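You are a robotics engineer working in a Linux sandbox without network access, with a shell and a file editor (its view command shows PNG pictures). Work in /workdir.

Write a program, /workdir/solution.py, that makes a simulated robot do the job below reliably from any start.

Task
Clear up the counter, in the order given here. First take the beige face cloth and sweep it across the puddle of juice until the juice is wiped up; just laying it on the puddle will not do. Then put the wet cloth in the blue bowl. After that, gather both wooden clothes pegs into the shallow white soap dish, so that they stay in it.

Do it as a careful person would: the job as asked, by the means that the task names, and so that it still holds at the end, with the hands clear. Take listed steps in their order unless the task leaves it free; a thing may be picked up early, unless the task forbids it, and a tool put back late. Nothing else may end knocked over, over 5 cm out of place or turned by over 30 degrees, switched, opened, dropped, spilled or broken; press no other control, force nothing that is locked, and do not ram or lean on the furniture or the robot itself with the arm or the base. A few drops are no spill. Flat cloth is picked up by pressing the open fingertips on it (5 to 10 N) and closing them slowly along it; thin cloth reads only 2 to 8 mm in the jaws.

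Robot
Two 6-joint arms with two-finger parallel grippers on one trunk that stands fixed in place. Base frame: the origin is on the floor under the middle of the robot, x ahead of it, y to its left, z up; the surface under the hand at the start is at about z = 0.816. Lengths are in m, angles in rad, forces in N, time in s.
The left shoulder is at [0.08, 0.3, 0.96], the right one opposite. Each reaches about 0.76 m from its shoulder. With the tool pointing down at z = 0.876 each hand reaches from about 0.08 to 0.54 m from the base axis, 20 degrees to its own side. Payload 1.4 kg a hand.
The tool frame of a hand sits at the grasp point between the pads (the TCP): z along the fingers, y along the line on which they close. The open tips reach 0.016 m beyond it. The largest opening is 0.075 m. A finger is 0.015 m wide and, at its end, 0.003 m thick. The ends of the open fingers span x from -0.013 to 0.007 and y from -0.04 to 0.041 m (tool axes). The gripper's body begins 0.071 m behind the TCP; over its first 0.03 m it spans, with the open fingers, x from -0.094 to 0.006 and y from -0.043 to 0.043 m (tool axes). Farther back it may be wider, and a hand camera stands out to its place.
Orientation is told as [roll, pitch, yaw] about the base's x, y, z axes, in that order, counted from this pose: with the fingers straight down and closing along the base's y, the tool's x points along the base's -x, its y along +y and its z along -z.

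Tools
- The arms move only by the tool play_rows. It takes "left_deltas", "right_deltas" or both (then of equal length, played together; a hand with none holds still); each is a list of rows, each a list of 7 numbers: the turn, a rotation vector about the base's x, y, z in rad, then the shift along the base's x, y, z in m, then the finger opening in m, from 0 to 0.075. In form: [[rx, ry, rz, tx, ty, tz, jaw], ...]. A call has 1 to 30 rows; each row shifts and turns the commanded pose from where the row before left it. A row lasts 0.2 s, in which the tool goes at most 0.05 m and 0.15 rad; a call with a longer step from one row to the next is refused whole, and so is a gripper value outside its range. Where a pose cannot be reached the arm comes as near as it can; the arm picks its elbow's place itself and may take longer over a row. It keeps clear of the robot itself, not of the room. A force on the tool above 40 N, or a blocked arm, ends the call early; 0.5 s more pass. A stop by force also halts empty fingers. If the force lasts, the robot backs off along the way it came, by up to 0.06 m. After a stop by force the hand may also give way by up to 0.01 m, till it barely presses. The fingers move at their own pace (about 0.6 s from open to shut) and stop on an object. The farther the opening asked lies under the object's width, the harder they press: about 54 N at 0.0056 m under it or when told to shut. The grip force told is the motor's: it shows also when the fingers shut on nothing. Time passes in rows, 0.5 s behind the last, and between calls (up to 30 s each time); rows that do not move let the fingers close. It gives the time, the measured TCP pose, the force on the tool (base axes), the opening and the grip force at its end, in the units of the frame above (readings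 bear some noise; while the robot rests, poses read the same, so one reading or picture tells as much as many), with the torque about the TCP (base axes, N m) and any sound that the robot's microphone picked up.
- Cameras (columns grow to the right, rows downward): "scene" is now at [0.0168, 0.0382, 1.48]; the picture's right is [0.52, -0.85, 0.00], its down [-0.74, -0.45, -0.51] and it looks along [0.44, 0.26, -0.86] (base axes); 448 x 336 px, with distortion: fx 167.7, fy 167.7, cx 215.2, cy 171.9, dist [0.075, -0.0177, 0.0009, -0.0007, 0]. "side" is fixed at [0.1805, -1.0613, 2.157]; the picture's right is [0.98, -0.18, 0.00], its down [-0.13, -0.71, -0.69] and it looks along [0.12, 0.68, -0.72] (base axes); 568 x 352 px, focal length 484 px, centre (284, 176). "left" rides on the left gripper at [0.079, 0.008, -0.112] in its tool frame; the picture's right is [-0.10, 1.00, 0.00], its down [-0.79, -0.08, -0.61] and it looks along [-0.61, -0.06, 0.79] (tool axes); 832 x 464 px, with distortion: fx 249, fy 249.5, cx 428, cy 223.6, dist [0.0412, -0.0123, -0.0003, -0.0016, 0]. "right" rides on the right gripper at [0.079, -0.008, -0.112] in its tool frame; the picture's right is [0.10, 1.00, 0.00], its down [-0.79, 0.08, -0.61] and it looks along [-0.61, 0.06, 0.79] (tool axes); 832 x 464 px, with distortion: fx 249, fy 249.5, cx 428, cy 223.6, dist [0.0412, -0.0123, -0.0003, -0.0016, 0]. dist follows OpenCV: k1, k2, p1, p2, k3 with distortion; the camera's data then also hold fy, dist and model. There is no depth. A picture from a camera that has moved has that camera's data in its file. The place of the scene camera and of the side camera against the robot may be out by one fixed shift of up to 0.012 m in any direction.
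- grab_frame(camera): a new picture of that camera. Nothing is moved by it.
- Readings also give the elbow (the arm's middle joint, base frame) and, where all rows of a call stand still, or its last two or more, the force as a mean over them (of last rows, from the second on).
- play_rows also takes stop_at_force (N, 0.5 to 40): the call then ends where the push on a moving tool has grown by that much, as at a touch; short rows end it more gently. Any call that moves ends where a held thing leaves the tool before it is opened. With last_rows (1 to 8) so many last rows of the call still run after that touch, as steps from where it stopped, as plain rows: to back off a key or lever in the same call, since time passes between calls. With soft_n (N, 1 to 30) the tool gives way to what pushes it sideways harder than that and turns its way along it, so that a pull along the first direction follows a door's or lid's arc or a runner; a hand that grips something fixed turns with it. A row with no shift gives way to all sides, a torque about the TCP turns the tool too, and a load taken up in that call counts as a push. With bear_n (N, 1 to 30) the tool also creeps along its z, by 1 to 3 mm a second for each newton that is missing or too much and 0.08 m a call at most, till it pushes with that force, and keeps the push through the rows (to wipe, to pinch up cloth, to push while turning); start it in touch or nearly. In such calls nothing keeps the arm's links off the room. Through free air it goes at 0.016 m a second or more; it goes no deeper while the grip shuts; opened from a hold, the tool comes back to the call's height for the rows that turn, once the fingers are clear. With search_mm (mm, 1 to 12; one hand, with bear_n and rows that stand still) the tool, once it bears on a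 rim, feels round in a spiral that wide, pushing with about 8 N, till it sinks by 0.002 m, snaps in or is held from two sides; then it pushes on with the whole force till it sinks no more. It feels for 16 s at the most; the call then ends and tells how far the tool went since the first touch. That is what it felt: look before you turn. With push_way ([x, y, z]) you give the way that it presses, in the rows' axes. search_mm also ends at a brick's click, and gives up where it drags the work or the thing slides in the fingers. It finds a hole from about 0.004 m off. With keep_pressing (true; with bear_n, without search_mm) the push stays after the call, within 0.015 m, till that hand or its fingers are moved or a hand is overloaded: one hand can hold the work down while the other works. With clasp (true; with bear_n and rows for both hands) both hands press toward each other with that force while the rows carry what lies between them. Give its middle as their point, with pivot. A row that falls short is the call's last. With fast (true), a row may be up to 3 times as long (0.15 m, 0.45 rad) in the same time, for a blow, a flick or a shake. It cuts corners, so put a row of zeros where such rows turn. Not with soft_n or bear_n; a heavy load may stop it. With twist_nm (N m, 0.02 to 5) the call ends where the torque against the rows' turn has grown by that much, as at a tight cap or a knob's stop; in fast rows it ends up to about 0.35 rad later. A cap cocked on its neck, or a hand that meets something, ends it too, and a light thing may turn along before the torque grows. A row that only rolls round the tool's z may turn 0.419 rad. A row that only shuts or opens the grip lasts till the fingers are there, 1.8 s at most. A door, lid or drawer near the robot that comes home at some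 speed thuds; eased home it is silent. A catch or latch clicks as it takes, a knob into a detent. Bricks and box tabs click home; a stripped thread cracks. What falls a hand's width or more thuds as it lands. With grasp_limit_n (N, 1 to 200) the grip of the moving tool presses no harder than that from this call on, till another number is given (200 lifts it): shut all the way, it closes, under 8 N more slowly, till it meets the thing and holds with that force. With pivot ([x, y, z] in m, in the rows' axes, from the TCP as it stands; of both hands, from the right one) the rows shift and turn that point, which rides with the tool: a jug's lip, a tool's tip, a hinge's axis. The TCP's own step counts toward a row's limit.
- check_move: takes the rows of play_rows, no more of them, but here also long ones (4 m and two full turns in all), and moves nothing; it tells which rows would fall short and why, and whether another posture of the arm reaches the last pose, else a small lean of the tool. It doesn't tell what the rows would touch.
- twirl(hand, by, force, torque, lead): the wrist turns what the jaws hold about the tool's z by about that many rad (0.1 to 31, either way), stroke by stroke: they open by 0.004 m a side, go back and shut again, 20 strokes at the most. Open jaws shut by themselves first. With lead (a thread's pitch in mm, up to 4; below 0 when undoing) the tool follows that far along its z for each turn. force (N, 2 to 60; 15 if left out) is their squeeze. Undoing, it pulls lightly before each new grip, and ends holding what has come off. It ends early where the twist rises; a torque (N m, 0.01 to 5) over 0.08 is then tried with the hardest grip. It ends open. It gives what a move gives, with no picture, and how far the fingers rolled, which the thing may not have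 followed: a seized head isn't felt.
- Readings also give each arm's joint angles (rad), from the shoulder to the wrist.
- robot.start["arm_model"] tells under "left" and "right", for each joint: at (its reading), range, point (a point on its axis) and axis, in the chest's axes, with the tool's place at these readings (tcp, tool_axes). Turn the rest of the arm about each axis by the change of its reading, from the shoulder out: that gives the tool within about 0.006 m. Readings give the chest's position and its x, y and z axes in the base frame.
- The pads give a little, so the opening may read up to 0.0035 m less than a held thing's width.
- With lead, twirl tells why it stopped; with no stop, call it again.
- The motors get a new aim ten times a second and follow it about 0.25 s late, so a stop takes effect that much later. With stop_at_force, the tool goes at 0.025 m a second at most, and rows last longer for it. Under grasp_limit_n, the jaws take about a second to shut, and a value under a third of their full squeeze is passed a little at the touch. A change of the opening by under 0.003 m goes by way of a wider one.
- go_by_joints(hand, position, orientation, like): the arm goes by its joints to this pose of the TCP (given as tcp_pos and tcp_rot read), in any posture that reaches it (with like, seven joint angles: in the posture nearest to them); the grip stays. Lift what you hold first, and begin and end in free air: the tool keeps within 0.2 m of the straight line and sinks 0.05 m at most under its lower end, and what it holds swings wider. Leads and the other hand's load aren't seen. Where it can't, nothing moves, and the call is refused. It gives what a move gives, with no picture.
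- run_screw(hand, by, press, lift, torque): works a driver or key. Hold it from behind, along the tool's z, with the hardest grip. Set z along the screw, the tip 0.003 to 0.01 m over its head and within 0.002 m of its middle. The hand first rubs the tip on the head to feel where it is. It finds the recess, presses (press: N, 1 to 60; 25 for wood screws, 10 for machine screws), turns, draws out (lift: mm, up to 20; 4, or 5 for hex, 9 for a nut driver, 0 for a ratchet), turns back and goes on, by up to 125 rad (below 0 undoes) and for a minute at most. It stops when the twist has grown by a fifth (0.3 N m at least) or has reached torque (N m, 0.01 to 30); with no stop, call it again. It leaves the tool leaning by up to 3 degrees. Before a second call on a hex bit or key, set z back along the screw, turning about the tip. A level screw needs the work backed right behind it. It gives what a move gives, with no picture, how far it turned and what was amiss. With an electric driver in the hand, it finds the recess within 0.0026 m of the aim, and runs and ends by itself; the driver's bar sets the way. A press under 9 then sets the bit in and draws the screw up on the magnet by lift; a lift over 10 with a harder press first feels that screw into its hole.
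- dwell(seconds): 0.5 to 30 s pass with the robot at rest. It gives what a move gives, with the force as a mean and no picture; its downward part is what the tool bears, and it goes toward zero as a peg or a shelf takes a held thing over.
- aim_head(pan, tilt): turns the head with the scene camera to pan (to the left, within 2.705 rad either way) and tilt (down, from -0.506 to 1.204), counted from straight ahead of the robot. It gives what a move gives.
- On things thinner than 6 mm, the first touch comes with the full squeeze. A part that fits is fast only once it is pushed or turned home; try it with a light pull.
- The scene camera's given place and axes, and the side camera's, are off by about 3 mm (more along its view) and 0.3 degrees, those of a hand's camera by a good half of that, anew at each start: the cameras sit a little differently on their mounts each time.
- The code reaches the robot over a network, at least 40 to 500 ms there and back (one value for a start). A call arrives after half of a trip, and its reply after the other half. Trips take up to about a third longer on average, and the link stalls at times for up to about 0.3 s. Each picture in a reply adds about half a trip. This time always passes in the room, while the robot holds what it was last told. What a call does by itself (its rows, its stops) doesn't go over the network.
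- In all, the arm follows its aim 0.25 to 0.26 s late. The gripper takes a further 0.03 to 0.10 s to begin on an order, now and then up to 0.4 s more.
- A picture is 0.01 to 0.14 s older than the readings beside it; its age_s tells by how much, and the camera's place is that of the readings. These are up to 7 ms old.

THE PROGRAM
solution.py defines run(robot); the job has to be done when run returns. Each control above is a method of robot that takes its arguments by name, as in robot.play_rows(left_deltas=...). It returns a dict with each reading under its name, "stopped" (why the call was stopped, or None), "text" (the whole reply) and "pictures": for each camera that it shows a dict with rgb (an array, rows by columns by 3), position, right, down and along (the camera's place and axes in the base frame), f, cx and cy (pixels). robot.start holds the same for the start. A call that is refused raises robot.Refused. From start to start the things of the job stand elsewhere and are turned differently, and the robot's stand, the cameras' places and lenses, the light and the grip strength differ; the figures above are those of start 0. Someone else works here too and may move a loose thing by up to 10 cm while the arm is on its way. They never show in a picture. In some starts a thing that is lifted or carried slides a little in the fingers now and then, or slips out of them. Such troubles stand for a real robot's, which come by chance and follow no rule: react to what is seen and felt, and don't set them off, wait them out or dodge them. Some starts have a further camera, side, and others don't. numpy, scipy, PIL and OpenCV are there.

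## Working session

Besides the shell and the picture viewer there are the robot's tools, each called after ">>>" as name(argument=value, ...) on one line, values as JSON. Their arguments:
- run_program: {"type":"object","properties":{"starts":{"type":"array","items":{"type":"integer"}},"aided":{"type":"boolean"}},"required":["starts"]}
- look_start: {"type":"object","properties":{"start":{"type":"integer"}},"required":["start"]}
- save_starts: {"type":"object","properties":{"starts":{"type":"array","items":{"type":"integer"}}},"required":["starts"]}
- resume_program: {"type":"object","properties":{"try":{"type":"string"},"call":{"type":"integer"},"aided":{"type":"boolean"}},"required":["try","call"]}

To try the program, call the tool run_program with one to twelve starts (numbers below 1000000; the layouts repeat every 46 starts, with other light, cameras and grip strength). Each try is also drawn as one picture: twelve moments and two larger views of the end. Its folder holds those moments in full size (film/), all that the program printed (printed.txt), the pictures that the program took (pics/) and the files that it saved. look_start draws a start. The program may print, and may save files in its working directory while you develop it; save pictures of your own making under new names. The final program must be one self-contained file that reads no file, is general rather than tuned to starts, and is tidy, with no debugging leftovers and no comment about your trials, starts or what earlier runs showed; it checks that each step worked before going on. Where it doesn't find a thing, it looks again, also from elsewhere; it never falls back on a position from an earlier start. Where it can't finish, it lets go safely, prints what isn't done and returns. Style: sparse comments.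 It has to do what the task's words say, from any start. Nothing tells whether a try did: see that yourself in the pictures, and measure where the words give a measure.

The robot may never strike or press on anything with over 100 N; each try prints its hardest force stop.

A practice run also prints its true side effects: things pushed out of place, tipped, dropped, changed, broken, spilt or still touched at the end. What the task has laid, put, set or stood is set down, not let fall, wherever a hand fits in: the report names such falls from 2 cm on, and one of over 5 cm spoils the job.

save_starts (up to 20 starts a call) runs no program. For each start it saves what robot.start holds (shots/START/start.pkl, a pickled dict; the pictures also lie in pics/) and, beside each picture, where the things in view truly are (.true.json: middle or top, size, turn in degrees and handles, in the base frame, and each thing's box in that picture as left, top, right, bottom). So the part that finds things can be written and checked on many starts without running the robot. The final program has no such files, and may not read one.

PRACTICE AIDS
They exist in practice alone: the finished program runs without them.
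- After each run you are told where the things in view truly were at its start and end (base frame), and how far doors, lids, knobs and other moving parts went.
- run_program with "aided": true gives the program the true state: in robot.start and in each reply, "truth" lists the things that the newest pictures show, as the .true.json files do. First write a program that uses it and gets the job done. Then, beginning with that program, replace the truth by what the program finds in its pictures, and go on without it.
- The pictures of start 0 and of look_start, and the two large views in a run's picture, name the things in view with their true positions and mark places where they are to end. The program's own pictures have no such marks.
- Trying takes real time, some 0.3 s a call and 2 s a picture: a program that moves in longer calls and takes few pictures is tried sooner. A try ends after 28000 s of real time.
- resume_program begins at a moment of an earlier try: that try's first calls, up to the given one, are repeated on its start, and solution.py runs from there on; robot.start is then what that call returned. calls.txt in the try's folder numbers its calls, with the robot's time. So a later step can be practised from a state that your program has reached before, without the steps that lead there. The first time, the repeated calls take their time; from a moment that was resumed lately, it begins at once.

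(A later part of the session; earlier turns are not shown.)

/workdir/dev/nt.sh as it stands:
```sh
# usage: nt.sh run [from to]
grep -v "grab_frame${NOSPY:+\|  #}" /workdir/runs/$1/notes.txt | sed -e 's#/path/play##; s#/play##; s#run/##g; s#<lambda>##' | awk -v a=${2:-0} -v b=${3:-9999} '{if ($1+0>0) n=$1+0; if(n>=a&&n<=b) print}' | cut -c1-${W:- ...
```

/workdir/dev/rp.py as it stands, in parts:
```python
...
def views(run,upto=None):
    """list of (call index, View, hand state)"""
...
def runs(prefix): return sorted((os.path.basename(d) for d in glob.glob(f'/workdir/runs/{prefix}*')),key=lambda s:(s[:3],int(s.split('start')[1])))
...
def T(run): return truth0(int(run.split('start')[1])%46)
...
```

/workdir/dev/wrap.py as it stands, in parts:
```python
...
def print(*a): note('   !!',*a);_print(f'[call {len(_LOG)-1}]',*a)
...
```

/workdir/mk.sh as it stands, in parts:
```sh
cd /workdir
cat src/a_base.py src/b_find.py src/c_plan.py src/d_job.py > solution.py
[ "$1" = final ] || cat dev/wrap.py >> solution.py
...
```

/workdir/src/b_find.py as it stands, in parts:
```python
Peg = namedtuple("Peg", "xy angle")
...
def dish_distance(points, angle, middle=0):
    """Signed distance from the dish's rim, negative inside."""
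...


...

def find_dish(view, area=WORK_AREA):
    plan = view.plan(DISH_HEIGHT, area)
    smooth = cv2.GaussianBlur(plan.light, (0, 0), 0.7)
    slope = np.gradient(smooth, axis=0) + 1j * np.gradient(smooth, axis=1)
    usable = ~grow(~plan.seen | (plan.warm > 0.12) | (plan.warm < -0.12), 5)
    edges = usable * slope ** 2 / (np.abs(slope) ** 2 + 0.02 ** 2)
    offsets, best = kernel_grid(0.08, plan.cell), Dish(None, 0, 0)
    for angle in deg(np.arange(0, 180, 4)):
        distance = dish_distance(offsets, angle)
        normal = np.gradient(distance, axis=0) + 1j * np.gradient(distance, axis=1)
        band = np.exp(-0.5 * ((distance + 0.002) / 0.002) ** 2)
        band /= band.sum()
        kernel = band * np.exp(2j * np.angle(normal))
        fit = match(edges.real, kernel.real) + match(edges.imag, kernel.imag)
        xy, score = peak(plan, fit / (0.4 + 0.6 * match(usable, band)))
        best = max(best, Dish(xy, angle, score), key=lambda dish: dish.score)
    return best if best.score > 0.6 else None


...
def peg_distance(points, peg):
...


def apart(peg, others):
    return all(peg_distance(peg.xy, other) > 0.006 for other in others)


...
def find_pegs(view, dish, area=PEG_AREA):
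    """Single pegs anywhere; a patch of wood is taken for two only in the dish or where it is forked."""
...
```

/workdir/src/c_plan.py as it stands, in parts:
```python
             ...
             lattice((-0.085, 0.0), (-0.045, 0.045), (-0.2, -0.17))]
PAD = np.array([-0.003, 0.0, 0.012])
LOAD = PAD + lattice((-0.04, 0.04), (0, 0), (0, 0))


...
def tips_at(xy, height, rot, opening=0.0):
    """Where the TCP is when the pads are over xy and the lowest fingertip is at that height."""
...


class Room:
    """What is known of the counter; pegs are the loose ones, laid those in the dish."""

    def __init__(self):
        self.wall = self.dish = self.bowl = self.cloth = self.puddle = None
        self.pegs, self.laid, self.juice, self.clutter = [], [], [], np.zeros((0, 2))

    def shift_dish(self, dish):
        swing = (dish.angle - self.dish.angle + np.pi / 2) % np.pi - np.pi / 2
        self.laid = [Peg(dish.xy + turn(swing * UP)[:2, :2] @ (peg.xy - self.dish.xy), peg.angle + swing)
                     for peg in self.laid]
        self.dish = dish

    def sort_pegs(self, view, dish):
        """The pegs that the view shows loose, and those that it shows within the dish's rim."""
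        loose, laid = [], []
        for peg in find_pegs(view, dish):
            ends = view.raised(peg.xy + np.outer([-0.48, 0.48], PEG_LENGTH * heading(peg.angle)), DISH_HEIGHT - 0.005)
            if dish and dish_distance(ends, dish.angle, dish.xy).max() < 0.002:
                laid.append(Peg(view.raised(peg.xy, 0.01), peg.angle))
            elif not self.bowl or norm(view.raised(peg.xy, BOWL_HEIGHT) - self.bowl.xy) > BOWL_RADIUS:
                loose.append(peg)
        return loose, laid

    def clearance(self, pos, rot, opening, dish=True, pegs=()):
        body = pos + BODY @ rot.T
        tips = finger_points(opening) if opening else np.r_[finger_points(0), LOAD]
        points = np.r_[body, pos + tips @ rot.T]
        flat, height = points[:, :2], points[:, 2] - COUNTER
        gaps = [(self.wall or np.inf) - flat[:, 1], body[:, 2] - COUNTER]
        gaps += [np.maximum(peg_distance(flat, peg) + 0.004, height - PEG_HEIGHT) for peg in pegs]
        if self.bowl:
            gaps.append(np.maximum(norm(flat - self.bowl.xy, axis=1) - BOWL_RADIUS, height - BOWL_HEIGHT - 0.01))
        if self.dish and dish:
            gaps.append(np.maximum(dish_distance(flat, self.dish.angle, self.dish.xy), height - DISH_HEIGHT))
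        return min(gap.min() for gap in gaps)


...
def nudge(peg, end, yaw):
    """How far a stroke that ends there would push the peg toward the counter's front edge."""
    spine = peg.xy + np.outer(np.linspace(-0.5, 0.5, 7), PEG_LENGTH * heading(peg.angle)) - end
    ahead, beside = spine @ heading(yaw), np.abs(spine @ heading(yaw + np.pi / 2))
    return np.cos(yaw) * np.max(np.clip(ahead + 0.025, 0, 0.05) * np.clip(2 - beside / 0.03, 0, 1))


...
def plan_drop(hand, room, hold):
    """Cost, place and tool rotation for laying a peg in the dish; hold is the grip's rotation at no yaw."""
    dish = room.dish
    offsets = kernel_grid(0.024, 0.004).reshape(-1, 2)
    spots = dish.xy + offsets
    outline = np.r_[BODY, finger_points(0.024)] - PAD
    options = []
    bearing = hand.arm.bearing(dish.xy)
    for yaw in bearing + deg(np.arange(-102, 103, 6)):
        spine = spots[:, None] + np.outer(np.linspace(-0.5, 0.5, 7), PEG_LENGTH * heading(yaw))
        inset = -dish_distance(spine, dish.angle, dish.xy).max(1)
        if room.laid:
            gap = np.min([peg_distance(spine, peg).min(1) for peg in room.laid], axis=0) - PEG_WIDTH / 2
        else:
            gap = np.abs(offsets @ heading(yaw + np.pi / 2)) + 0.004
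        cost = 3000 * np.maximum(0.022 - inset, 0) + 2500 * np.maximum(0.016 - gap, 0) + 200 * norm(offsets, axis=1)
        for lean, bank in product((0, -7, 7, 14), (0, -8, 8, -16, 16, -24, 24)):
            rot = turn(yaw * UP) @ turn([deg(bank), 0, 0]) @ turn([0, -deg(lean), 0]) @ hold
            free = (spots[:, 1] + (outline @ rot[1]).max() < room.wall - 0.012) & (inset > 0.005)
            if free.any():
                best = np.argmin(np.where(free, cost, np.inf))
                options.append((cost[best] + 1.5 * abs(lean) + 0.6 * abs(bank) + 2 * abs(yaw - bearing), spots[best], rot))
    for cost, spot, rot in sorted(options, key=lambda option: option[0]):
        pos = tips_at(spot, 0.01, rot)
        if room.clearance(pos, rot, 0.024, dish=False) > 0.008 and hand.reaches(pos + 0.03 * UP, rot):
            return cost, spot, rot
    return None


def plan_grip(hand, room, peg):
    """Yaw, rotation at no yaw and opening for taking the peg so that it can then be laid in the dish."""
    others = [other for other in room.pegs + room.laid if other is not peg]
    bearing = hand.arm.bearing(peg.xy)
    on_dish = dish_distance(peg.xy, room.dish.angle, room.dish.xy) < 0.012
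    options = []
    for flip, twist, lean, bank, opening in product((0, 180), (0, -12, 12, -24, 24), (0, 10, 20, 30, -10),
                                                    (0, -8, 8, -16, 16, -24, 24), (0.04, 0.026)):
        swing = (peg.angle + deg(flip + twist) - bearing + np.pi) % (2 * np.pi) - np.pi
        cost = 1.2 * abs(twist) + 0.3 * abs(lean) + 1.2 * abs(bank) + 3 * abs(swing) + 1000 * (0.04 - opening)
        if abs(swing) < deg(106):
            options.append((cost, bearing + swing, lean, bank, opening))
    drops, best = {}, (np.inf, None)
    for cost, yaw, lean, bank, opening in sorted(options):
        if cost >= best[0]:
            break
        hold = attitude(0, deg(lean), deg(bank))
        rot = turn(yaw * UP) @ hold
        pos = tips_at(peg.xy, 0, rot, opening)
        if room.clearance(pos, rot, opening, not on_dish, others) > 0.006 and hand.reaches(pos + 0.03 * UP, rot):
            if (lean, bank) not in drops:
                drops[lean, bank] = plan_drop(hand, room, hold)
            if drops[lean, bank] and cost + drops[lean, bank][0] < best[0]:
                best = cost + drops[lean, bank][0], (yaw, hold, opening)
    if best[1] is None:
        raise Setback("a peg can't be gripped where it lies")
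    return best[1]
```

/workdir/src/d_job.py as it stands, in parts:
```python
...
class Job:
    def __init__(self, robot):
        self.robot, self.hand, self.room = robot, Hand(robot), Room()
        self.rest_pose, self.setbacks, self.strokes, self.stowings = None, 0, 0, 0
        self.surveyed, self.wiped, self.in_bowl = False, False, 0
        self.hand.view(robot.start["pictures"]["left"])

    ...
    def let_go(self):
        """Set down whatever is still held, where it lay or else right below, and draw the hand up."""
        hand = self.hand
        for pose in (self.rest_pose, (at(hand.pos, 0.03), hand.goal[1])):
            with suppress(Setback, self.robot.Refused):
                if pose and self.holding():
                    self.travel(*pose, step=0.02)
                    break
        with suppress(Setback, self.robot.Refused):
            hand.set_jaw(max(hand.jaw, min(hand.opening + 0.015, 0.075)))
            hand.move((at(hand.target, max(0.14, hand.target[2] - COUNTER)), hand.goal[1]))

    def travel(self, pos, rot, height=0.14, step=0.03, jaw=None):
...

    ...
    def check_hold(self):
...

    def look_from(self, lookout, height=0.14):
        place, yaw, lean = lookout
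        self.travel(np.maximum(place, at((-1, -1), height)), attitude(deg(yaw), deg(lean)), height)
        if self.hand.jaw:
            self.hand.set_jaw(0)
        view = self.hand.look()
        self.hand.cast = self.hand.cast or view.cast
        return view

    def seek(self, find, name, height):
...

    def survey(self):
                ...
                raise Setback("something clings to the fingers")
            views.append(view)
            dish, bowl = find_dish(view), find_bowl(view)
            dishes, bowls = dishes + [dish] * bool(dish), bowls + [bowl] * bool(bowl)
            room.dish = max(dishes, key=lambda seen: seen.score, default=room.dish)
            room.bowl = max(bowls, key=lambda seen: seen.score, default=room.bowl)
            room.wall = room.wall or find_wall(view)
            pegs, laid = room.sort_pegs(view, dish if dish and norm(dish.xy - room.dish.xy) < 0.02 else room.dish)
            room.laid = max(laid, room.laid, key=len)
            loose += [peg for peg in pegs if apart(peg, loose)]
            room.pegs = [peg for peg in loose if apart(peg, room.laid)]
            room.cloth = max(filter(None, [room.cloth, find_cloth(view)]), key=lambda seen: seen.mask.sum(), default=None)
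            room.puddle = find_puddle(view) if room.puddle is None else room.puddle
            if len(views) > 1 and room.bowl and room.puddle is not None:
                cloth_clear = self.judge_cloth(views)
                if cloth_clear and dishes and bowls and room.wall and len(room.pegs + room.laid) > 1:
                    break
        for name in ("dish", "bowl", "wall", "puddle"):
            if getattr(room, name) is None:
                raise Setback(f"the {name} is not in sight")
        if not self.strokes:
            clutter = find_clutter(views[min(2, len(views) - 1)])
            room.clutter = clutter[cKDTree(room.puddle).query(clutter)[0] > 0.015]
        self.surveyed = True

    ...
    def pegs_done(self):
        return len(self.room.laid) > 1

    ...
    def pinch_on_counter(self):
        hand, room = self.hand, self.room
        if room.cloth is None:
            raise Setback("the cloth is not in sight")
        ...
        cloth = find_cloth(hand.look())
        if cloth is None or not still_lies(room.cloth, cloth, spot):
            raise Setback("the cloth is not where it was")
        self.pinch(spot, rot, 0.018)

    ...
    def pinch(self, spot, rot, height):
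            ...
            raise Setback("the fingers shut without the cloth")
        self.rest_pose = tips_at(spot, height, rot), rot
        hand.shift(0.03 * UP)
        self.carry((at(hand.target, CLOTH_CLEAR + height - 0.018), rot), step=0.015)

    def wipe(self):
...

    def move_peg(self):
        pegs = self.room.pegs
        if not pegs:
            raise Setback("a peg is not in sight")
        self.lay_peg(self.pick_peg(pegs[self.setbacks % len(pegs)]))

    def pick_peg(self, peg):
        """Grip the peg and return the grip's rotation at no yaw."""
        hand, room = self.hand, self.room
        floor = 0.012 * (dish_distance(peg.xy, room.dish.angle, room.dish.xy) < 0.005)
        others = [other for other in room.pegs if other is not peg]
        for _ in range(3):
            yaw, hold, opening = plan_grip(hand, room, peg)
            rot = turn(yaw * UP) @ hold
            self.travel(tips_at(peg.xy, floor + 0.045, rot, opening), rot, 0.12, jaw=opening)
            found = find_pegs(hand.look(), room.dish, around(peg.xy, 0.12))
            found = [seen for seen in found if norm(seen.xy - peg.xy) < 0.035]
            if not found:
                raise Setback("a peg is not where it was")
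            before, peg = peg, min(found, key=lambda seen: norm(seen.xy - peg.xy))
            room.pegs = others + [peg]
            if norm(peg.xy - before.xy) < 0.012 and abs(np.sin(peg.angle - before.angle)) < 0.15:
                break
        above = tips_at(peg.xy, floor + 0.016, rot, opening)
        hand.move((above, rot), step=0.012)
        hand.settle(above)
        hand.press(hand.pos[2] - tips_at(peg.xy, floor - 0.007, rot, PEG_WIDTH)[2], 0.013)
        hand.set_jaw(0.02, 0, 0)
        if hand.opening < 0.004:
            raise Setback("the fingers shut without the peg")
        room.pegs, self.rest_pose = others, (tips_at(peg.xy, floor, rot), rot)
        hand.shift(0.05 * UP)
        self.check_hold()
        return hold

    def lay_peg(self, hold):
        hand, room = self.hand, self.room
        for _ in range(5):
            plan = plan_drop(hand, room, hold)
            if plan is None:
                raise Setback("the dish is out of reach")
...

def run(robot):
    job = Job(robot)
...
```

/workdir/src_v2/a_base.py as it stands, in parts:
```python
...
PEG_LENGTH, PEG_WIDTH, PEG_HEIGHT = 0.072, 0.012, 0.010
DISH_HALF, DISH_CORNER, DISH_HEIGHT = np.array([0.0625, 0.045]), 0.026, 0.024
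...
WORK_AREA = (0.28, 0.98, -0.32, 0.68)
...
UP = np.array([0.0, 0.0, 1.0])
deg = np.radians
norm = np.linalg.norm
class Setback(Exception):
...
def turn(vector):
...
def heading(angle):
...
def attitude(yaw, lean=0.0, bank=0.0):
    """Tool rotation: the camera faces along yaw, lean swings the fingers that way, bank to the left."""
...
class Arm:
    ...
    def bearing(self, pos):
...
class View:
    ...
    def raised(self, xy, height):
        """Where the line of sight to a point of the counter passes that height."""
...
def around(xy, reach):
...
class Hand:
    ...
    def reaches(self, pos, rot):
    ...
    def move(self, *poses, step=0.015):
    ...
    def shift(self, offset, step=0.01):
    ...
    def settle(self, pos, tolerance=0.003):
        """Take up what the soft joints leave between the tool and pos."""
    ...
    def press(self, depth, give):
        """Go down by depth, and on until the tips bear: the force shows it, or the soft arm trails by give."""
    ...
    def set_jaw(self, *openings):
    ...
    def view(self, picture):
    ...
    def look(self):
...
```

View /workdir/dev/a.png

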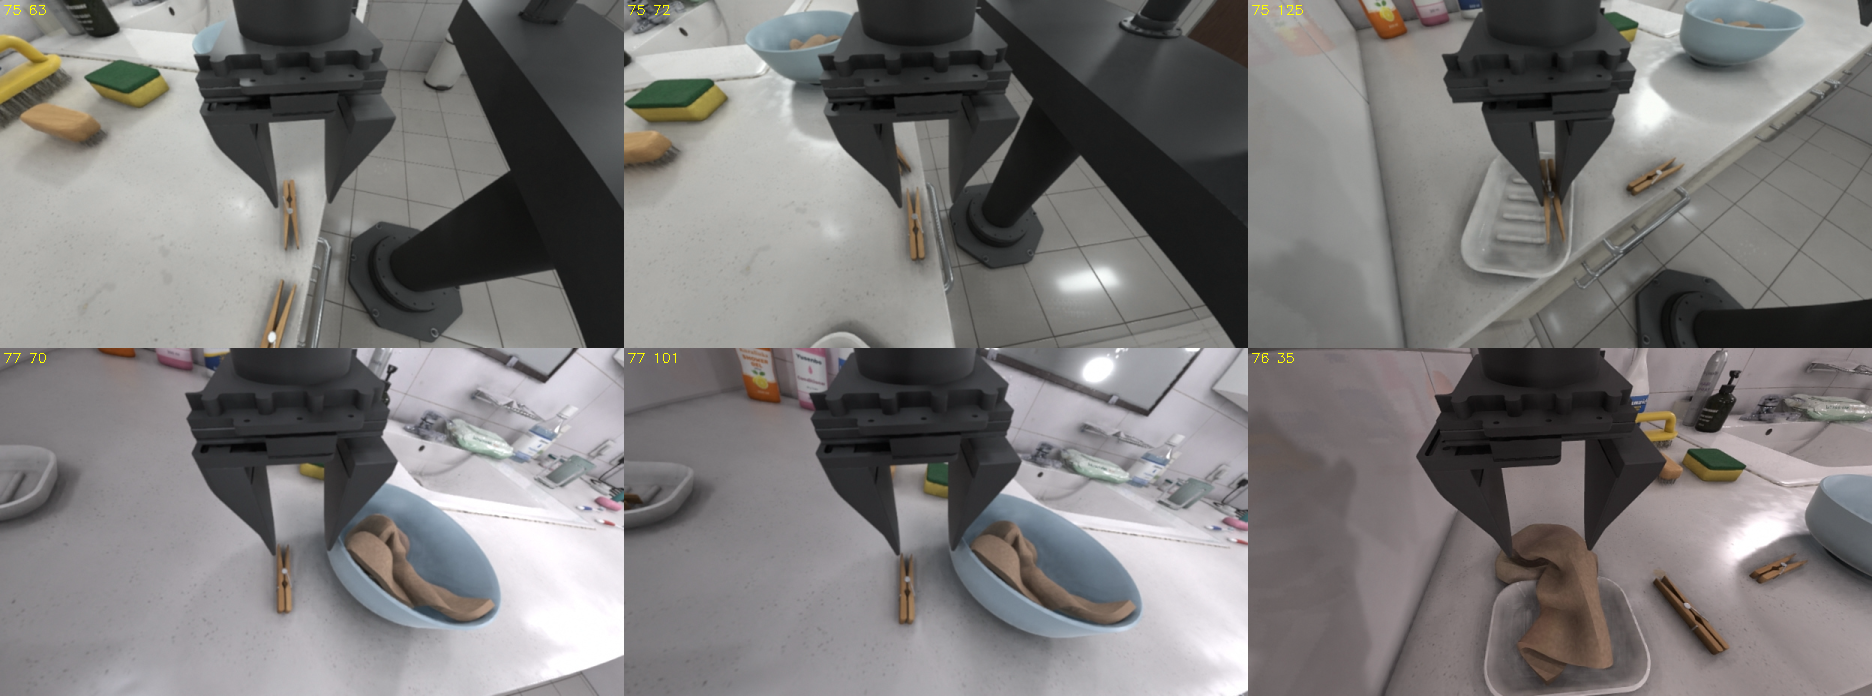

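```bash
cd /workdir/dev; W=175 sh nt.sh 018_start80 74 138 | grep -v "juice\|find_bowl" | sed 's#/_hp##; s/in_bowl.*dish/dish/; s/bowl \[[^]]*\]//'
```

```text
74 196.0 settle/shift [0.4244, 0.2829, 0.8489] [-2. 14. 12.] F [-3.4, -0.2, -0.3] jaw 0.04 0.0 
75 197.5 press/shift [0.4278, 0.2839, 0.8367] [-2. 13. 12.] F [0.6, -0.6, 3.0] jaw 0.04 0.1 
76 198.4 press/shift [0.4283, 0.284, 0.8363] [-2. 13. 12.] F [0.1, -0.7, 6.9] jaw 0.04 0.2 
77 199.9 pick_peg/set_jaw [0.4281, 0.2853, 0.8364] [-1. 13. 12.] F [0.7, -0.6, 5.9] jaw 0.0108 54.0 
78 201.8 pick_peg/shift [0.4228, 0.2852, 0.8636] [-1. 14. 12.] F [-0.7, -1.0, -1.7] jaw 0.0108 53.6 
79 207.3 travel/follow [0.5377, 0.4095, 0.879] [ -3.   7. -89.] F [-13.9, -1.4, -2.0] jaw 0.0108 53.7 
   # find_dish None
81 214.4 travel/follow [0.3269, 0.2189, 1.0369] [-1. -9. -0.] F [3.6, -0.4, 2.1] jaw 0.0108 53.9 
   # find_dish [0.548, 0.414, 1.536, 0.691]
83 222.6 travel/follow [0.5377, 0.4109, 0.8817] [ -3.   7. -89.] F [-1.7, -0.9, 0.0] jaw 0.0108 54.3 
   # find_dish [0.552, 0.416, 1.466, 0.605]
85 224.8 move/follow [0.5413, 0.4127, 0.8656] [ -3.   7. -89.] F [5.0, 0.0, 0.7] jaw 0.0108 53.8 
86 225.8 settle/shift [0.5402, 0.4173, 0.8612] [ -3.   7. -89.] F [-12.7, -1.8, -0.8] jaw 0.0108 54.3 
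87 227.5 press/shift [0.5432, 0.418, 0.8445] [ -3.   7. -89.] F [-5.4, -1.7, 1.3] jaw 0.0108 53.7 
88 228.4 press/shift [0.5437, 0.4177, 0.8383] [ -3.   7. -89.] F [-0.3, -0.9, 2.9] jaw 0.0108 53.8 
89 229.3 press/shift [0.5435, 0.418, 0.8381] [ -3.   7. -89.] F [4.5, -0.7, 5.1] jaw 0.0108 54.3 
90 230.6 lay_peg/set_jaw [0.5451, 0.4184, 0.8364] [ -2.   7. -89.] F [0.7, -0.2, 3.6] jaw 0.0221 0.0 
91 232.6 lay_peg/shift [0.5407, 0.4163, 0.8674] [ -5.   7. -90.] F [-2.4, 0.3, -2.5] jaw 0.0221 0.2 
92 238.7 travel/follow [0.327, 0.2165, 1.0371] [-1. -8. -0.] F [4.3, -0.5, 1.5] jaw 0.0221 0.0 
93 239.8 look_from/set_jaw [0.3262, 0.2164, 1.0369] [-1. -8. -0.] F [2.8, 0.2, 2.8] jaw 0.0001 40.4 
   # find_dish [0.55, 0.414, 1.536, 0.693]
   # find_pegs [[0.549, 0.427, 1.577], [0.52, 0.352, 3.065]]
95 245.0 travel/follow [0.3907, 0.1963, 1.0781] [ -2. -20.  -0.] F [0.2, -0.8, 0.3] jaw 0.0001 40.3 
   # find_dish [0.55, 0.412, 1.536, 0.751]
   # find_pegs [[0.547, 0.427, 1.568], [0.519, 0.352, 3.069]]
   = survey dish [0.55, 0.412, 1.536, 0.751]  loose [[0.52, 0.352, 3.065]] laid [[0.538, 0.42, 1.568]]
97 253.8 travel/follow [0.5172, 0.3485, 0.8965] [ -3. -18.  -4.] F [2.2, 0.1, 1.9] jaw 0.04 0.0 
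   # find_pegs [[0.551, 0.426, 1.569], [0.521, 0.351, 3.015]]
99 255.5 move/follow [0.519, 0.3482, 0.8669] [ -3. -18.  -4.] F [-0.5, -0.6, 2.3] jaw 0.04 0.0 
100 256.4 settle/shift [0.5135, 0.3495, 0.8564] [ -3. -17.  -4.] F [2.6, -1.0, 1.8] jaw 0.04 0.0 
101 257.3 settle/shift [0.5121, 0.3514, 0.8566] [ -3. -17.  -4.] F [-4.5, -1.0, -2.4] jaw 0.04 0.0 
102 258.2 settle/shift [0.5145, 0.3519, 0.8618] [ -3. -17.  -4.] F [-4.4, -1.6, -1.1] jaw 0.04 0.1 
103 259.7 press/shift [0.519, 0.3526, 0.8477] [ -3. -18.  -4.] F [-0.5, -0.3, 1.3] jaw 0.04 0.0 
104 260.6 press/shift [0.5206, 0.3532, 0.8431] [ -2. -18.  -4.] F [4.7, -0.2, 2.5] jaw 0.04 0.7 
105 261.5 press/shift [0.522, 0.3536, 0.8391] [ -2. -19.  -4.] F [0.7, 0.2, 3.3] jaw 0.04 0.0 
106 262.4 press/shift [0.5242, 0.354, 0.8348] [ -2. -19.  -4.] F [1.9, 0.1, 3.3] jaw 0.04 0.1 
107 264.1 pick_peg/set_jaw [0.5308, 0.3581, 0.8461] [ -1. -21.  -5.] F [-3.3, -3.1, 5.5] jaw 0.0076 54.2 
108 266.0 pick_peg/shift [0.5262, 0.3617, 0.872] [  0. -19.  -5.] F [4.3, 0.9, -0.3] jaw 0.005 54.3 
109 270.5 travel/follow [0.5616, 0.4062, 0.8861] [ -3. -19.  84.] F [-4.8, -0.8, 4.1] jaw 0.0046 53.8 
   # find_dish None
111 276.5 travel/follow [0.327, 0.2151, 1.0324] [-1. -8.  0.] F [4.5, -1.3, 0.8] jaw 0.0039 53.8 
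   # find_dish None
113 280.3 travel/follow [0.3896, 0.1953, 1.0735] [ -2. -19.   0.] F [-8.3, 3.0, -8.6] jaw 0.0039 54.0 
   # find_dish None
115 284.5 travel/follow [0.4861, 0.2945, 1.0204] [ -3. -24.   1.] F [-1.3, -0.7, -3.1] jaw 0.0039 53.8 
   # find_dish None
117 290.0 travel/follow [0.3806, 0.0147, 1.0337] [ -3. -19. -15.] F [-5.4, 6.1, -6.9] jaw 0.0023 54.2 
   # find_dish None
119 295.9 travel/follow [0.3353, 0.3238, 1.0329] [ -3. -10.   1.] F [3.4, -0.6, -0.1] jaw 0.0023 54.0 
   # find_dish None
121 301.2 travel/follow [0.42, 0.1354, 1.0148] [  1. -20.  23.] F [-6.9, 3.8, -5.3] jaw 0.0023 54.0 
   # find_dish None
   !! Setback: the dish is not in sight
123 308.7 travel/follow [0.5286, 0.3434, 0.8713] [ -2. -21.  -5.] F [-0.2, -1.5, 8.3] jaw 0.003 53.9 
124 309.8 let_go/set_jaw [0.5214, 0.3454, 0.8515] [ -3. -18.  -4.] F [0.1, -1.0, 2.1] jaw 0.018 0.1 
125 312.2 move/follow [0.5182, 0.3458, 0.9464] [ -3. -17.  -4.] F [-2.0, -1.4, -3.1] jaw 0.018 0.1 
126 314.9 travel/follow [0.3281, 0.2143, 1.036] [-2. -9. -0.] F [1.3, 1.7, -0.6] jaw 0.018 0.0 
127 316.0 look_from/set_jaw [0.3274, 0.2143, 1.0361] [-2. -8. -1.] F [3.0, -0.1, 1.8] jaw 0.0 41.0 
   # find_dish [0.516, 0.396, 2.443, 0.654]
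   # find_pegs [[0.515, 0.414, 2.468]]
129 320.9 travel/follow [0.3909, 0.1949, 1.0772] [ -2. -20.  -0.] F [-2.5, 1.3, -4.7] jaw 0.0 41.2 
   # find_dish [0.514, 0.396, 2.443, 0.693]
   # find_pegs [[0.511, 0.414, 2.445]]
131 326.5 travel/follow [0.4909, 0.2938, 1.0288] [ -2. -26.   0.] F [-2.4, -0.4, -1.7] jaw 0.0 41.6 
   # find_dish None
   # find_pegs []
133 333.2 travel/follow [0.3822, 0.0162, 1.0389] [ -2. -20. -15.] F [-6.1, 6.6, -4.9] jaw 0.0 41.4 
   # find_dish None
   # find_pegs []
135 340.0 travel/follow [0.3372, 0.325, 1.035] [ -2. -11.   0.] F [-1.3, -1.9, -1.4] jaw 0.0 42.1 
   # find_dish [0.516, 0.394, 2.443, 0.622]
   # find_pegs [[0.517, 0.404, 2.432]]
137 346.8 travel/follow [0.4233, 0.1357, 1.0177] [  1. -21.  24.] F [-7.1, 5.1, -4.8] jaw 0.0 41.7 
   # find_dish None
   # find_pegs [[0.505, 0.418, 2.513], [0.512, 0.431, 2.513], [0.522, 0.35, 3.077]]
   = survey dish [0.514, 0.396, 2.443, 0.693]  loose [[0.522, 0.35, 3.077]] laid [[0.498, 0.406, 2.513], [0.505, 0.419,
```

View /workdir/runs/018_start80/film.png

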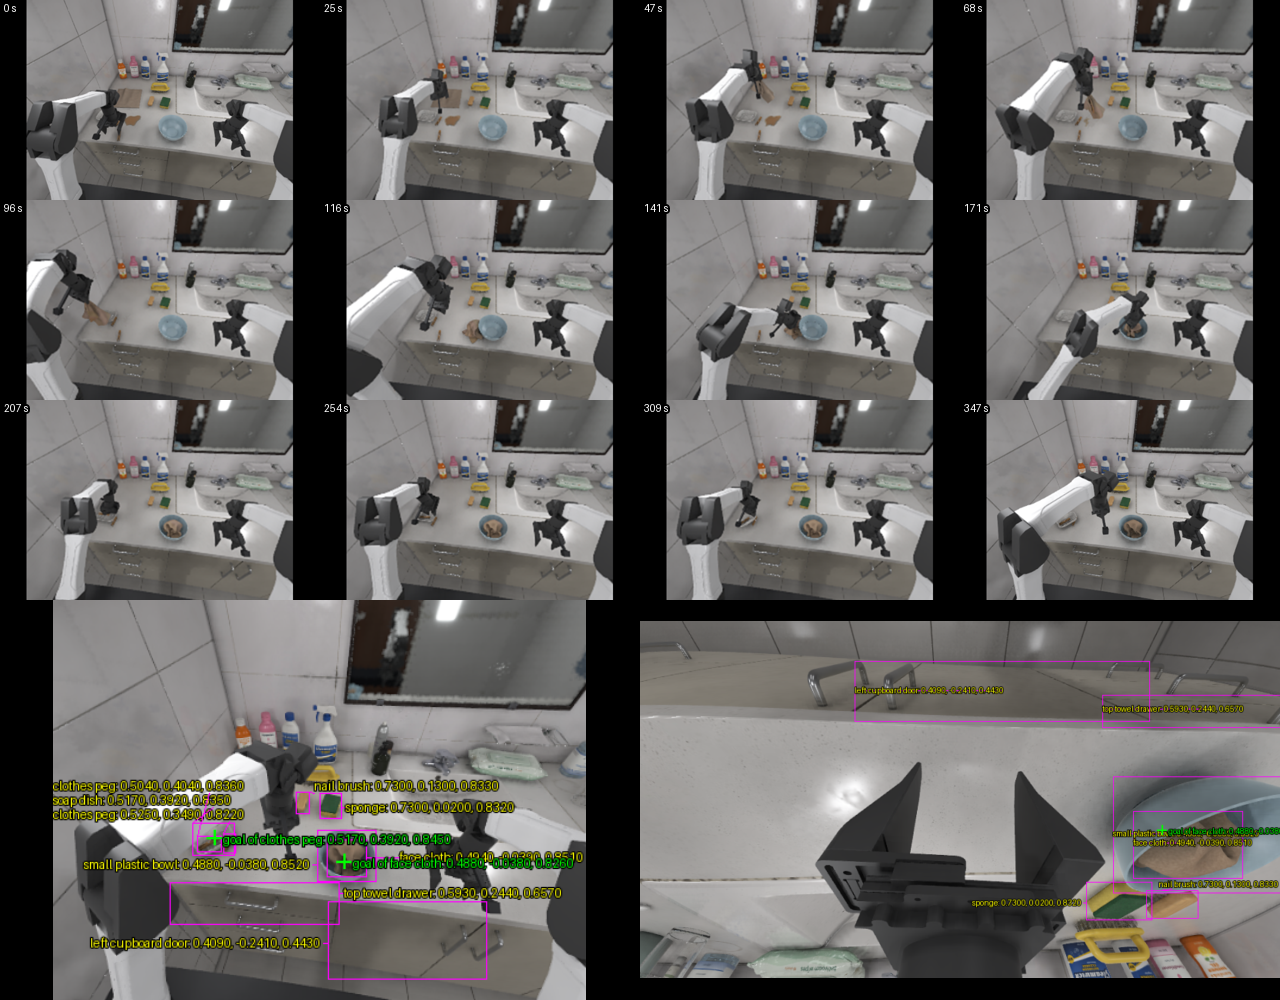

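```bash
cd /workdir; grep -h "pick_peg/set_jaw" runs/01[3-8]*/notes.txt | awk '{for(i=1;i<=NF;i++) if($i=="jaw") print $(i+1)}' | sort -n | uniq -c | tr '\n' ';'; echo; python3 - <<'E'
def sub(f,a,b):
    s=open(f).read();assert s.count(a)==1,(f,a,s.count(a));open(f,'w').write(s.replace(a,b))
B='src/b_find.py';C='src/c_plan.py';D='src/d_job.py'
sub(B,'def find_dish(view, area=WORK_AREA):','def find_dish(view, area=WORK_AREA, least=0.6):')
sub(B,'return best if best.score > 0.6 else None','return best if best.score > least else None')
sub(B,'def apart(peg, others):','''def spine(peg):
    return peg.xy + np.outer(np.linspace(-0.5, 0.5, 7), PEG_LENGTH * heading(peg.angle))


def alike(first, second):
    return norm(first.xy - second.xy) < 0.012 and abs(np.sin(first.angle - second.angle)) < 0.18


def apart(peg, others):''')
sub(C,'''    spine = peg.xy + np.outer(np.linspace(-0.5, 0.5, 7), PEG_LENGTH * heading(peg.angle)) - end
    ahead, beside = spine @ heading(yaw), np.abs(spine @ heading(yaw + np.pi / 2))
''','''    offsets = spine(peg) - end
    ahead, beside = offsets @ heading(yaw), np.abs(offsets @ heading(yaw + np.pi / 2))
''')
sub(C,'''        spine = spots[:, None] + np.outer(np.linspace(-0.5, 0.5, 7), PEG_LENGTH * heading(yaw))
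        inset = -dish_distance(spine, dish.angle, dish.xy).max(1)
        if room.laid:
            gap = np.min([peg_distance(spine, peg).min(1) for peg in room.laid], axis=0) - PEG_WIDTH / 2
''','''        spines = spine(Peg(spots[:, None], yaw))
        inset = -dish_distance(spines, dish.angle, dish.xy).max(1)
        if room.laid:
            gap = np.min([peg_distance(spines, peg).min(1) for peg in room.laid], axis=0) - PEG_WIDTH / 2
''')
sub(C,'''            ends = view.raised(peg.xy + np.outer([-0.48, 0.48], PEG_LENGTH * heading(peg.angle)), DISH_HEIGHT - 0.005)
            if dish and dish_distance(ends, dish.angle, dish.xy).max() < 0.002:
''','''            if dish and dish_distance(view.raised(spine(peg), DISH_HEIGHT - 0.005), dish.angle, dish.xy).max() < 0.003:
''')
sub(C,'''    def clearance(self''','''    def on_dish(self, peg):
        return dish_distance(spine(peg), self.dish.angle, self.dish.xy).min() < -0.014

    def clearance(self''')
sub(C,'''    """What is known of the counter; pegs are the loose ones, laid those in the dish."""

    def __init__(self):
''','''    """What is known of the counter: pegs are the loose ones, laid those in the dish, front the nearest x in use."""

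    def __init__(self):
        self.front = np.inf
''')
s=open(C).read();a=s.index('def plan_grip')
s=s[:a]+'''def swing_of(hand, xy, yaw):
    return (yaw - hand.arm.bearing(xy) + np.pi) % (2 * np.pi) - np.pi


def plan_grip(hand, room, peg, others):
    """Yaw, rotation at no yaw and opening for taking the peg so that it can then be laid in the dish."""
    options = []
    for flip, twist, lean, bank, opening in product((0, 180), (0, -12, 12, -24, 24), (0, 10, 20, 30, -10),
                                                    (0, -8, 8, -16, 16, -24, 24), (0.04, 0.026)):
        yaw = peg.angle + deg(flip + twist)
        swing = abs(swing_of(hand, peg.xy, yaw))
        cost = 1.2 * abs(twist) + 0.3 * abs(lean) + 1.2 * abs(bank) + 3 * swing + 1000 * (0.04 - opening)
        if swing < WRIST_SWING:
            options.append((cost, yaw, lean, bank, opening))
    drops, best = {}, (np.inf, None)
    for cost, yaw, lean, bank, opening in sorted(options):
        if cost >= best[0]:
            break
        hold = attitude(0, deg(lean), deg(bank))
        rot = turn(yaw * UP) @ hold
        pos = tips_at(peg.xy, 0, rot, opening)
        gap = room.clearance(pos, rot, opening, not room.on_dish(peg), others + room.laid)
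        if gap > 0.006 and hand.reaches(pos + 0.03 * UP, rot):
            if (lean, bank) not in drops:
                drops[lean, bank] = plan_drop(hand, room, hold)
            if drops[lean, bank] and cost + drops[lean, bank][0] < best[0]:
                best = cost + drops[lean, bank][0], (yaw, hold, opening)
    return best[1]


def plan_shove(hand, room, peg, others):
    """Fingertip path and tool rotation for shoving a peg along its length to where it can be gripped."""
    yaws = [yaw for yaw in peg.angle + deg([-90, 90]) if abs(swing_of(hand, peg.xy, yaw)) < WRIST_SWING]
    for length, way in product((0.03, 0.05, 0.07, 0.09), (0, np.pi)):
        along, options = heading(peg.angle + way), []
        goal = Peg(peg.xy + length * along, peg.angle)
        if goal.xy[0] < min(room.front + 0.015, peg.xy[0] - 0.01) or room.on_dish(goal):
            continue
        if not plan_grip(hand, room, goal, others):
            continue
        for yaw, lean, bank, offset, detour in product(yaws, (0, 15, 30, -10), (0, -15, 15),
                                                       (0, -0.005, 0.005, -0.01, 0.01), (0, 0.015)):
            rot, side = attitude(yaw, deg(lean), deg(bank)), heading(yaw)
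            start, end = peg.xy - 0.045 * along + offset * side, goal.xy - 0.02 * along + offset * side
            entry = start - 0.012 * along + np.sign(offset) * detour * side
            places = [tips_at(xy, 0, rot) for xy in (entry, *np.linspace(start, end, 4))]
            gaps = [room.clearance(pos, rot, 0.001, pegs=others) for pos in places]
            if gaps[0] > 0.008 and min(gaps) > -0.005 and hand.reaches(places[-1] + 0.03 * UP, rot):
                options.append((0.3 * abs(offset) + 0.1 * detour - min(*gaps, 0.003), (entry, start, end), rot))
        if options:
            return min(options, key=lambda option: option[0])[1:]
    raise Setback("a peg can't be got at where it lies")
'''
open(C,'w').write(s)
sub(C,'PAD = np.array([-0.003, 0.0, 0.012])\n','PAD = np.array([-0.003, 0.0, 0.012])\nWRIST_SWING = deg(106)\n')
sub(D,'''        self.surveyed, self.wiped, self.in_bowl = False, False, 0
''','''        self.surveyed, self.wiped, self.in_bowl, self.missed = False, False, 0, []
''')
sub(D,'''    def look_from(self''','''    def miss(self, name, xy):
        """A close look failed: call for a new survey, unless one has since shown the thing at that place."""
        if all(norm(xy - earlier) > 0.012 for earlier in self.missed):
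            self.missed.append(xy)
            raise Setback(f"the {name} is not seen where it was")

    def look_from(self''')
sub(D,'''            room.laid = max(laid, room.laid, key=len)
''','''            room.laid = max(laid if dish else laid[:1], room.laid, key=len)
''')
sub(D,'''        if not self.strokes:
            clutter''','''        room.front = min(room.front, *(thing.xy[0] for thing in (room.dish, room.bowl, *room.pegs)))
        if not self.strokes:
            clutter''')
sub(D,'return len(self.room.laid) > 1','return len(self.room.laid) > 1 and not self.room.pegs')
sub(D,'''            raise Setback("the cloth is not where it was")''','''            self.miss("cloth", spot)''')
sub(D,'''        self.rest_pose = tips_at(spot, height, rot), rot
        hand.shift(0.03 * UP)
''','''        hand.shift(0.03 * UP)
        self.rest_pose = hand.goal
''')
s=open(D).read();a=s.index('    def move_peg');b=s.index('def run(robot)')
s=s[:a]+'''    def move_peg(self):
        hand, room = self.hand, self.room
        if not room.pegs:
            raise Setback("a peg is not in sight")
        peg = room.pegs.pop(self.setbacks % len(room.pegs))
        for _ in range(3):
            grip = plan_grip(hand, room, peg, room.pegs)
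            if grip is None:
                return self.shove_peg(peg)
            yaw, hold, opening = grip
            rot = turn(yaw * UP) @ hold
            self.travel(tips_at(peg.xy, 0.075, rot, opening), rot, 0.12, jaw=opening)
            found = find_pegs(hand.look(), room.dish, around(peg.xy, 0.12))
            found = [seen for seen in found if norm(seen.xy - peg.xy) < 0.035 and apart(seen, room.pegs)]
            if not found:
                self.miss("peg", peg.xy)
            before, peg = peg, min(found, key=lambda seen: norm(seen.xy - peg.xy), default=peg)
            if alike(peg, before):
                break
        self.pick_peg(peg, rot)
        self.lay_peg(hold)

    def touch_down(self, xy, height, rot):
        """Bring the fingertips exactly over xy, then down until they bear on what is at about that height."""
        hand = self.hand
        above = tips_at(xy, height + 0.016, rot, hand.jaw)
        hand.move((above, rot), step=0.012)
        hand.settle(above)
        hand.press(hand.pos[2] - tips_at(xy, height - 0.007, rot, min(hand.jaw, PEG_WIDTH))[2], 0.013)

    def shove_peg(self, peg):
        hand = self.hand
        (entry, start, end), rot = plan_shove(hand, self.room, peg, self.room.pegs)
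        self.travel(tips_at(entry, 0.05, rot), rot, 0.12, jaw=0.004)
        self.touch_down(entry, 0, rot)
        hand.shift(np.r_[start - entry, 0.006], 0.005)
        hand.shift(np.r_[end - start, 0], 0.005)
        hand.shift(np.r_[entry - start, 0])
        hand.shift(0.05 * UP)

    def pick_peg(self, peg, rot):
        hand, dish = self.hand, self.room.dish
        self.touch_down(peg.xy, 0.012 * self.room.on_dish(peg), rot)
        hand.set_jaw(0.02, 0, 0)
        if not 0.0085 < hand.opening < 0.0135:
            hand.set_jaw(*[min(hand.opening + 0.015, 0.075)] * 2)
            raise Setback("the fingers did not shut on the peg alone")
        self.rest_pose = hand.target + 0.006 * UP, rot
        hand.shift(0.05 * UP)
        self.check_hold()

    def lay_peg(self, hold):
        hand, room, confirmed = self.hand, self.room, False
        for _ in range(4):
            plan = plan_drop(hand, room, hold)
            if plan is None:
                raise Setback("the dish is out of reach")
            _, spot, rot = plan
            self.travel(tips_at(spot, 0.05, rot), rot, 0.07, step=0.02)
            self.check_hold()
            before, dish = room.dish, find_dish(hand.look(), around(spot, 0.22), 0.42)
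            found = dish and alike(dish, before)
            if found or confirmed:
                break
            room.shift_dish(self.seek(find_dish, "dish", 0.14))
            confirmed = alike(room.dish, before)
        else:
            raise Setback("the dish keeps changing its place")
        above = tips_at(spot + dish.xy - before.xy if found else spot, 0.03, rot)
        hand.move((above, rot), step=0.012)
        hand.settle(above)
        hand.press(0.024, 0.011)
        self.rest_pose = hand.goal
        hand.set_jaw(*[hand.opening + 0.011] * 2)
        hand.shift(0.05 * UP)


'''+s[b:]
s=s.replace('hand, dish = self.hand, self.room.dish\n        self.touch_down','hand = self.hand\n        self.touch_down')
open(D,'w').write(s)
E
sh mk.sh; cd dev; cat > d2.py <<'E'
# dish score in close looks: at the true place vs best elsewhere
from rp import *
for r in sum([runs(a) for a in sys.argv[1:]],[]):
    L=open(f'/workdir/runs/{r}/notes.txt').read().split('\n');d=T(r)['soap dish'][0];c=np.array(d['centre'][:2])
    who={int(l.split()[0]):l for l in L if 'grab_frame' in l};out=[]
    for v in views(r)[1:]:
        if 'lay_peg/look' in who[v.call] and len(out)<3:
            f=find_dish(v,around(v.pos,.22),0);out.append(f'{f.score:.2f} ({norm(f.xy-c)*1000:.0f}mm {np.degrees(abs(np.arcsin(np.sin(f.angle-deg(d["yaw"]))))):.0f}d)')
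    print(r[9:],*out)
E
python3 d2.py 018 > /tmp/a & python3 d2.py 017 > /tmp/b; wait; cat /tmp/a /tmp/b
```

```text
      2 0.0;      1 0.0001;      1 0.0076;      3 0.0107;      5 0.0108;      5 0.0109;     18 0.011;     18 0.0111;     16 0.0112;     11 0.0113;      6 0.0114;
1196 solution.py
50 0.75 (7mm 2d) 0.76 (6mm 2d)
74 0.72 (3mm 2d) 0.75 (3mm 2d)
75 0.58 (3mm 1d) 0.58 (3mm 1d) 0.57 (4mm 1d)
76
77 0.71 (3mm 2d)
80 0.60 (5mm 2d) 0.61 (4mm 2d) 0.42 (44mm 34d)
82 0.69 (3mm 1d) 0.63 (3mm 3d)
88 0.73 (2mm 0d)
90 0.64 (11mm 2d) 0.72 (8mm 2d)
64 0.66 (1mm 1d) 0.70 (2mm 3d)
65 0.69 (6mm 0d) 0.73 (11mm 0d)
66 0.72 (3mm 1d) 0.70 (2mm 1d)
67 0.61 (11mm 3d) 0.66 (7mm 3d) 0.62 (12mm 3d)
69 0.69 (10mm 1d) 0.67 (8mm 1d) 0.70 (10mm 1d)
72 0.69 (12mm 2d) 0.69 (10mm 2d) 0.63 (11mm 2d)
73 0.70 (9mm 2d) 0.66 (8mm 2d)
81 0.70 (2mm 1d) 0.71 (5mm 3d)
86 0.71 (6mm 0d) 0.71 (6mm 0d)
91 0.63 (3mm 4d) 0.66 (2mm 0d)
114 0.69 (2mm 2d) 0.64 (9mm 2d)
124 0.70 (5mm 1d) 0.70 (6mm 1d)
```

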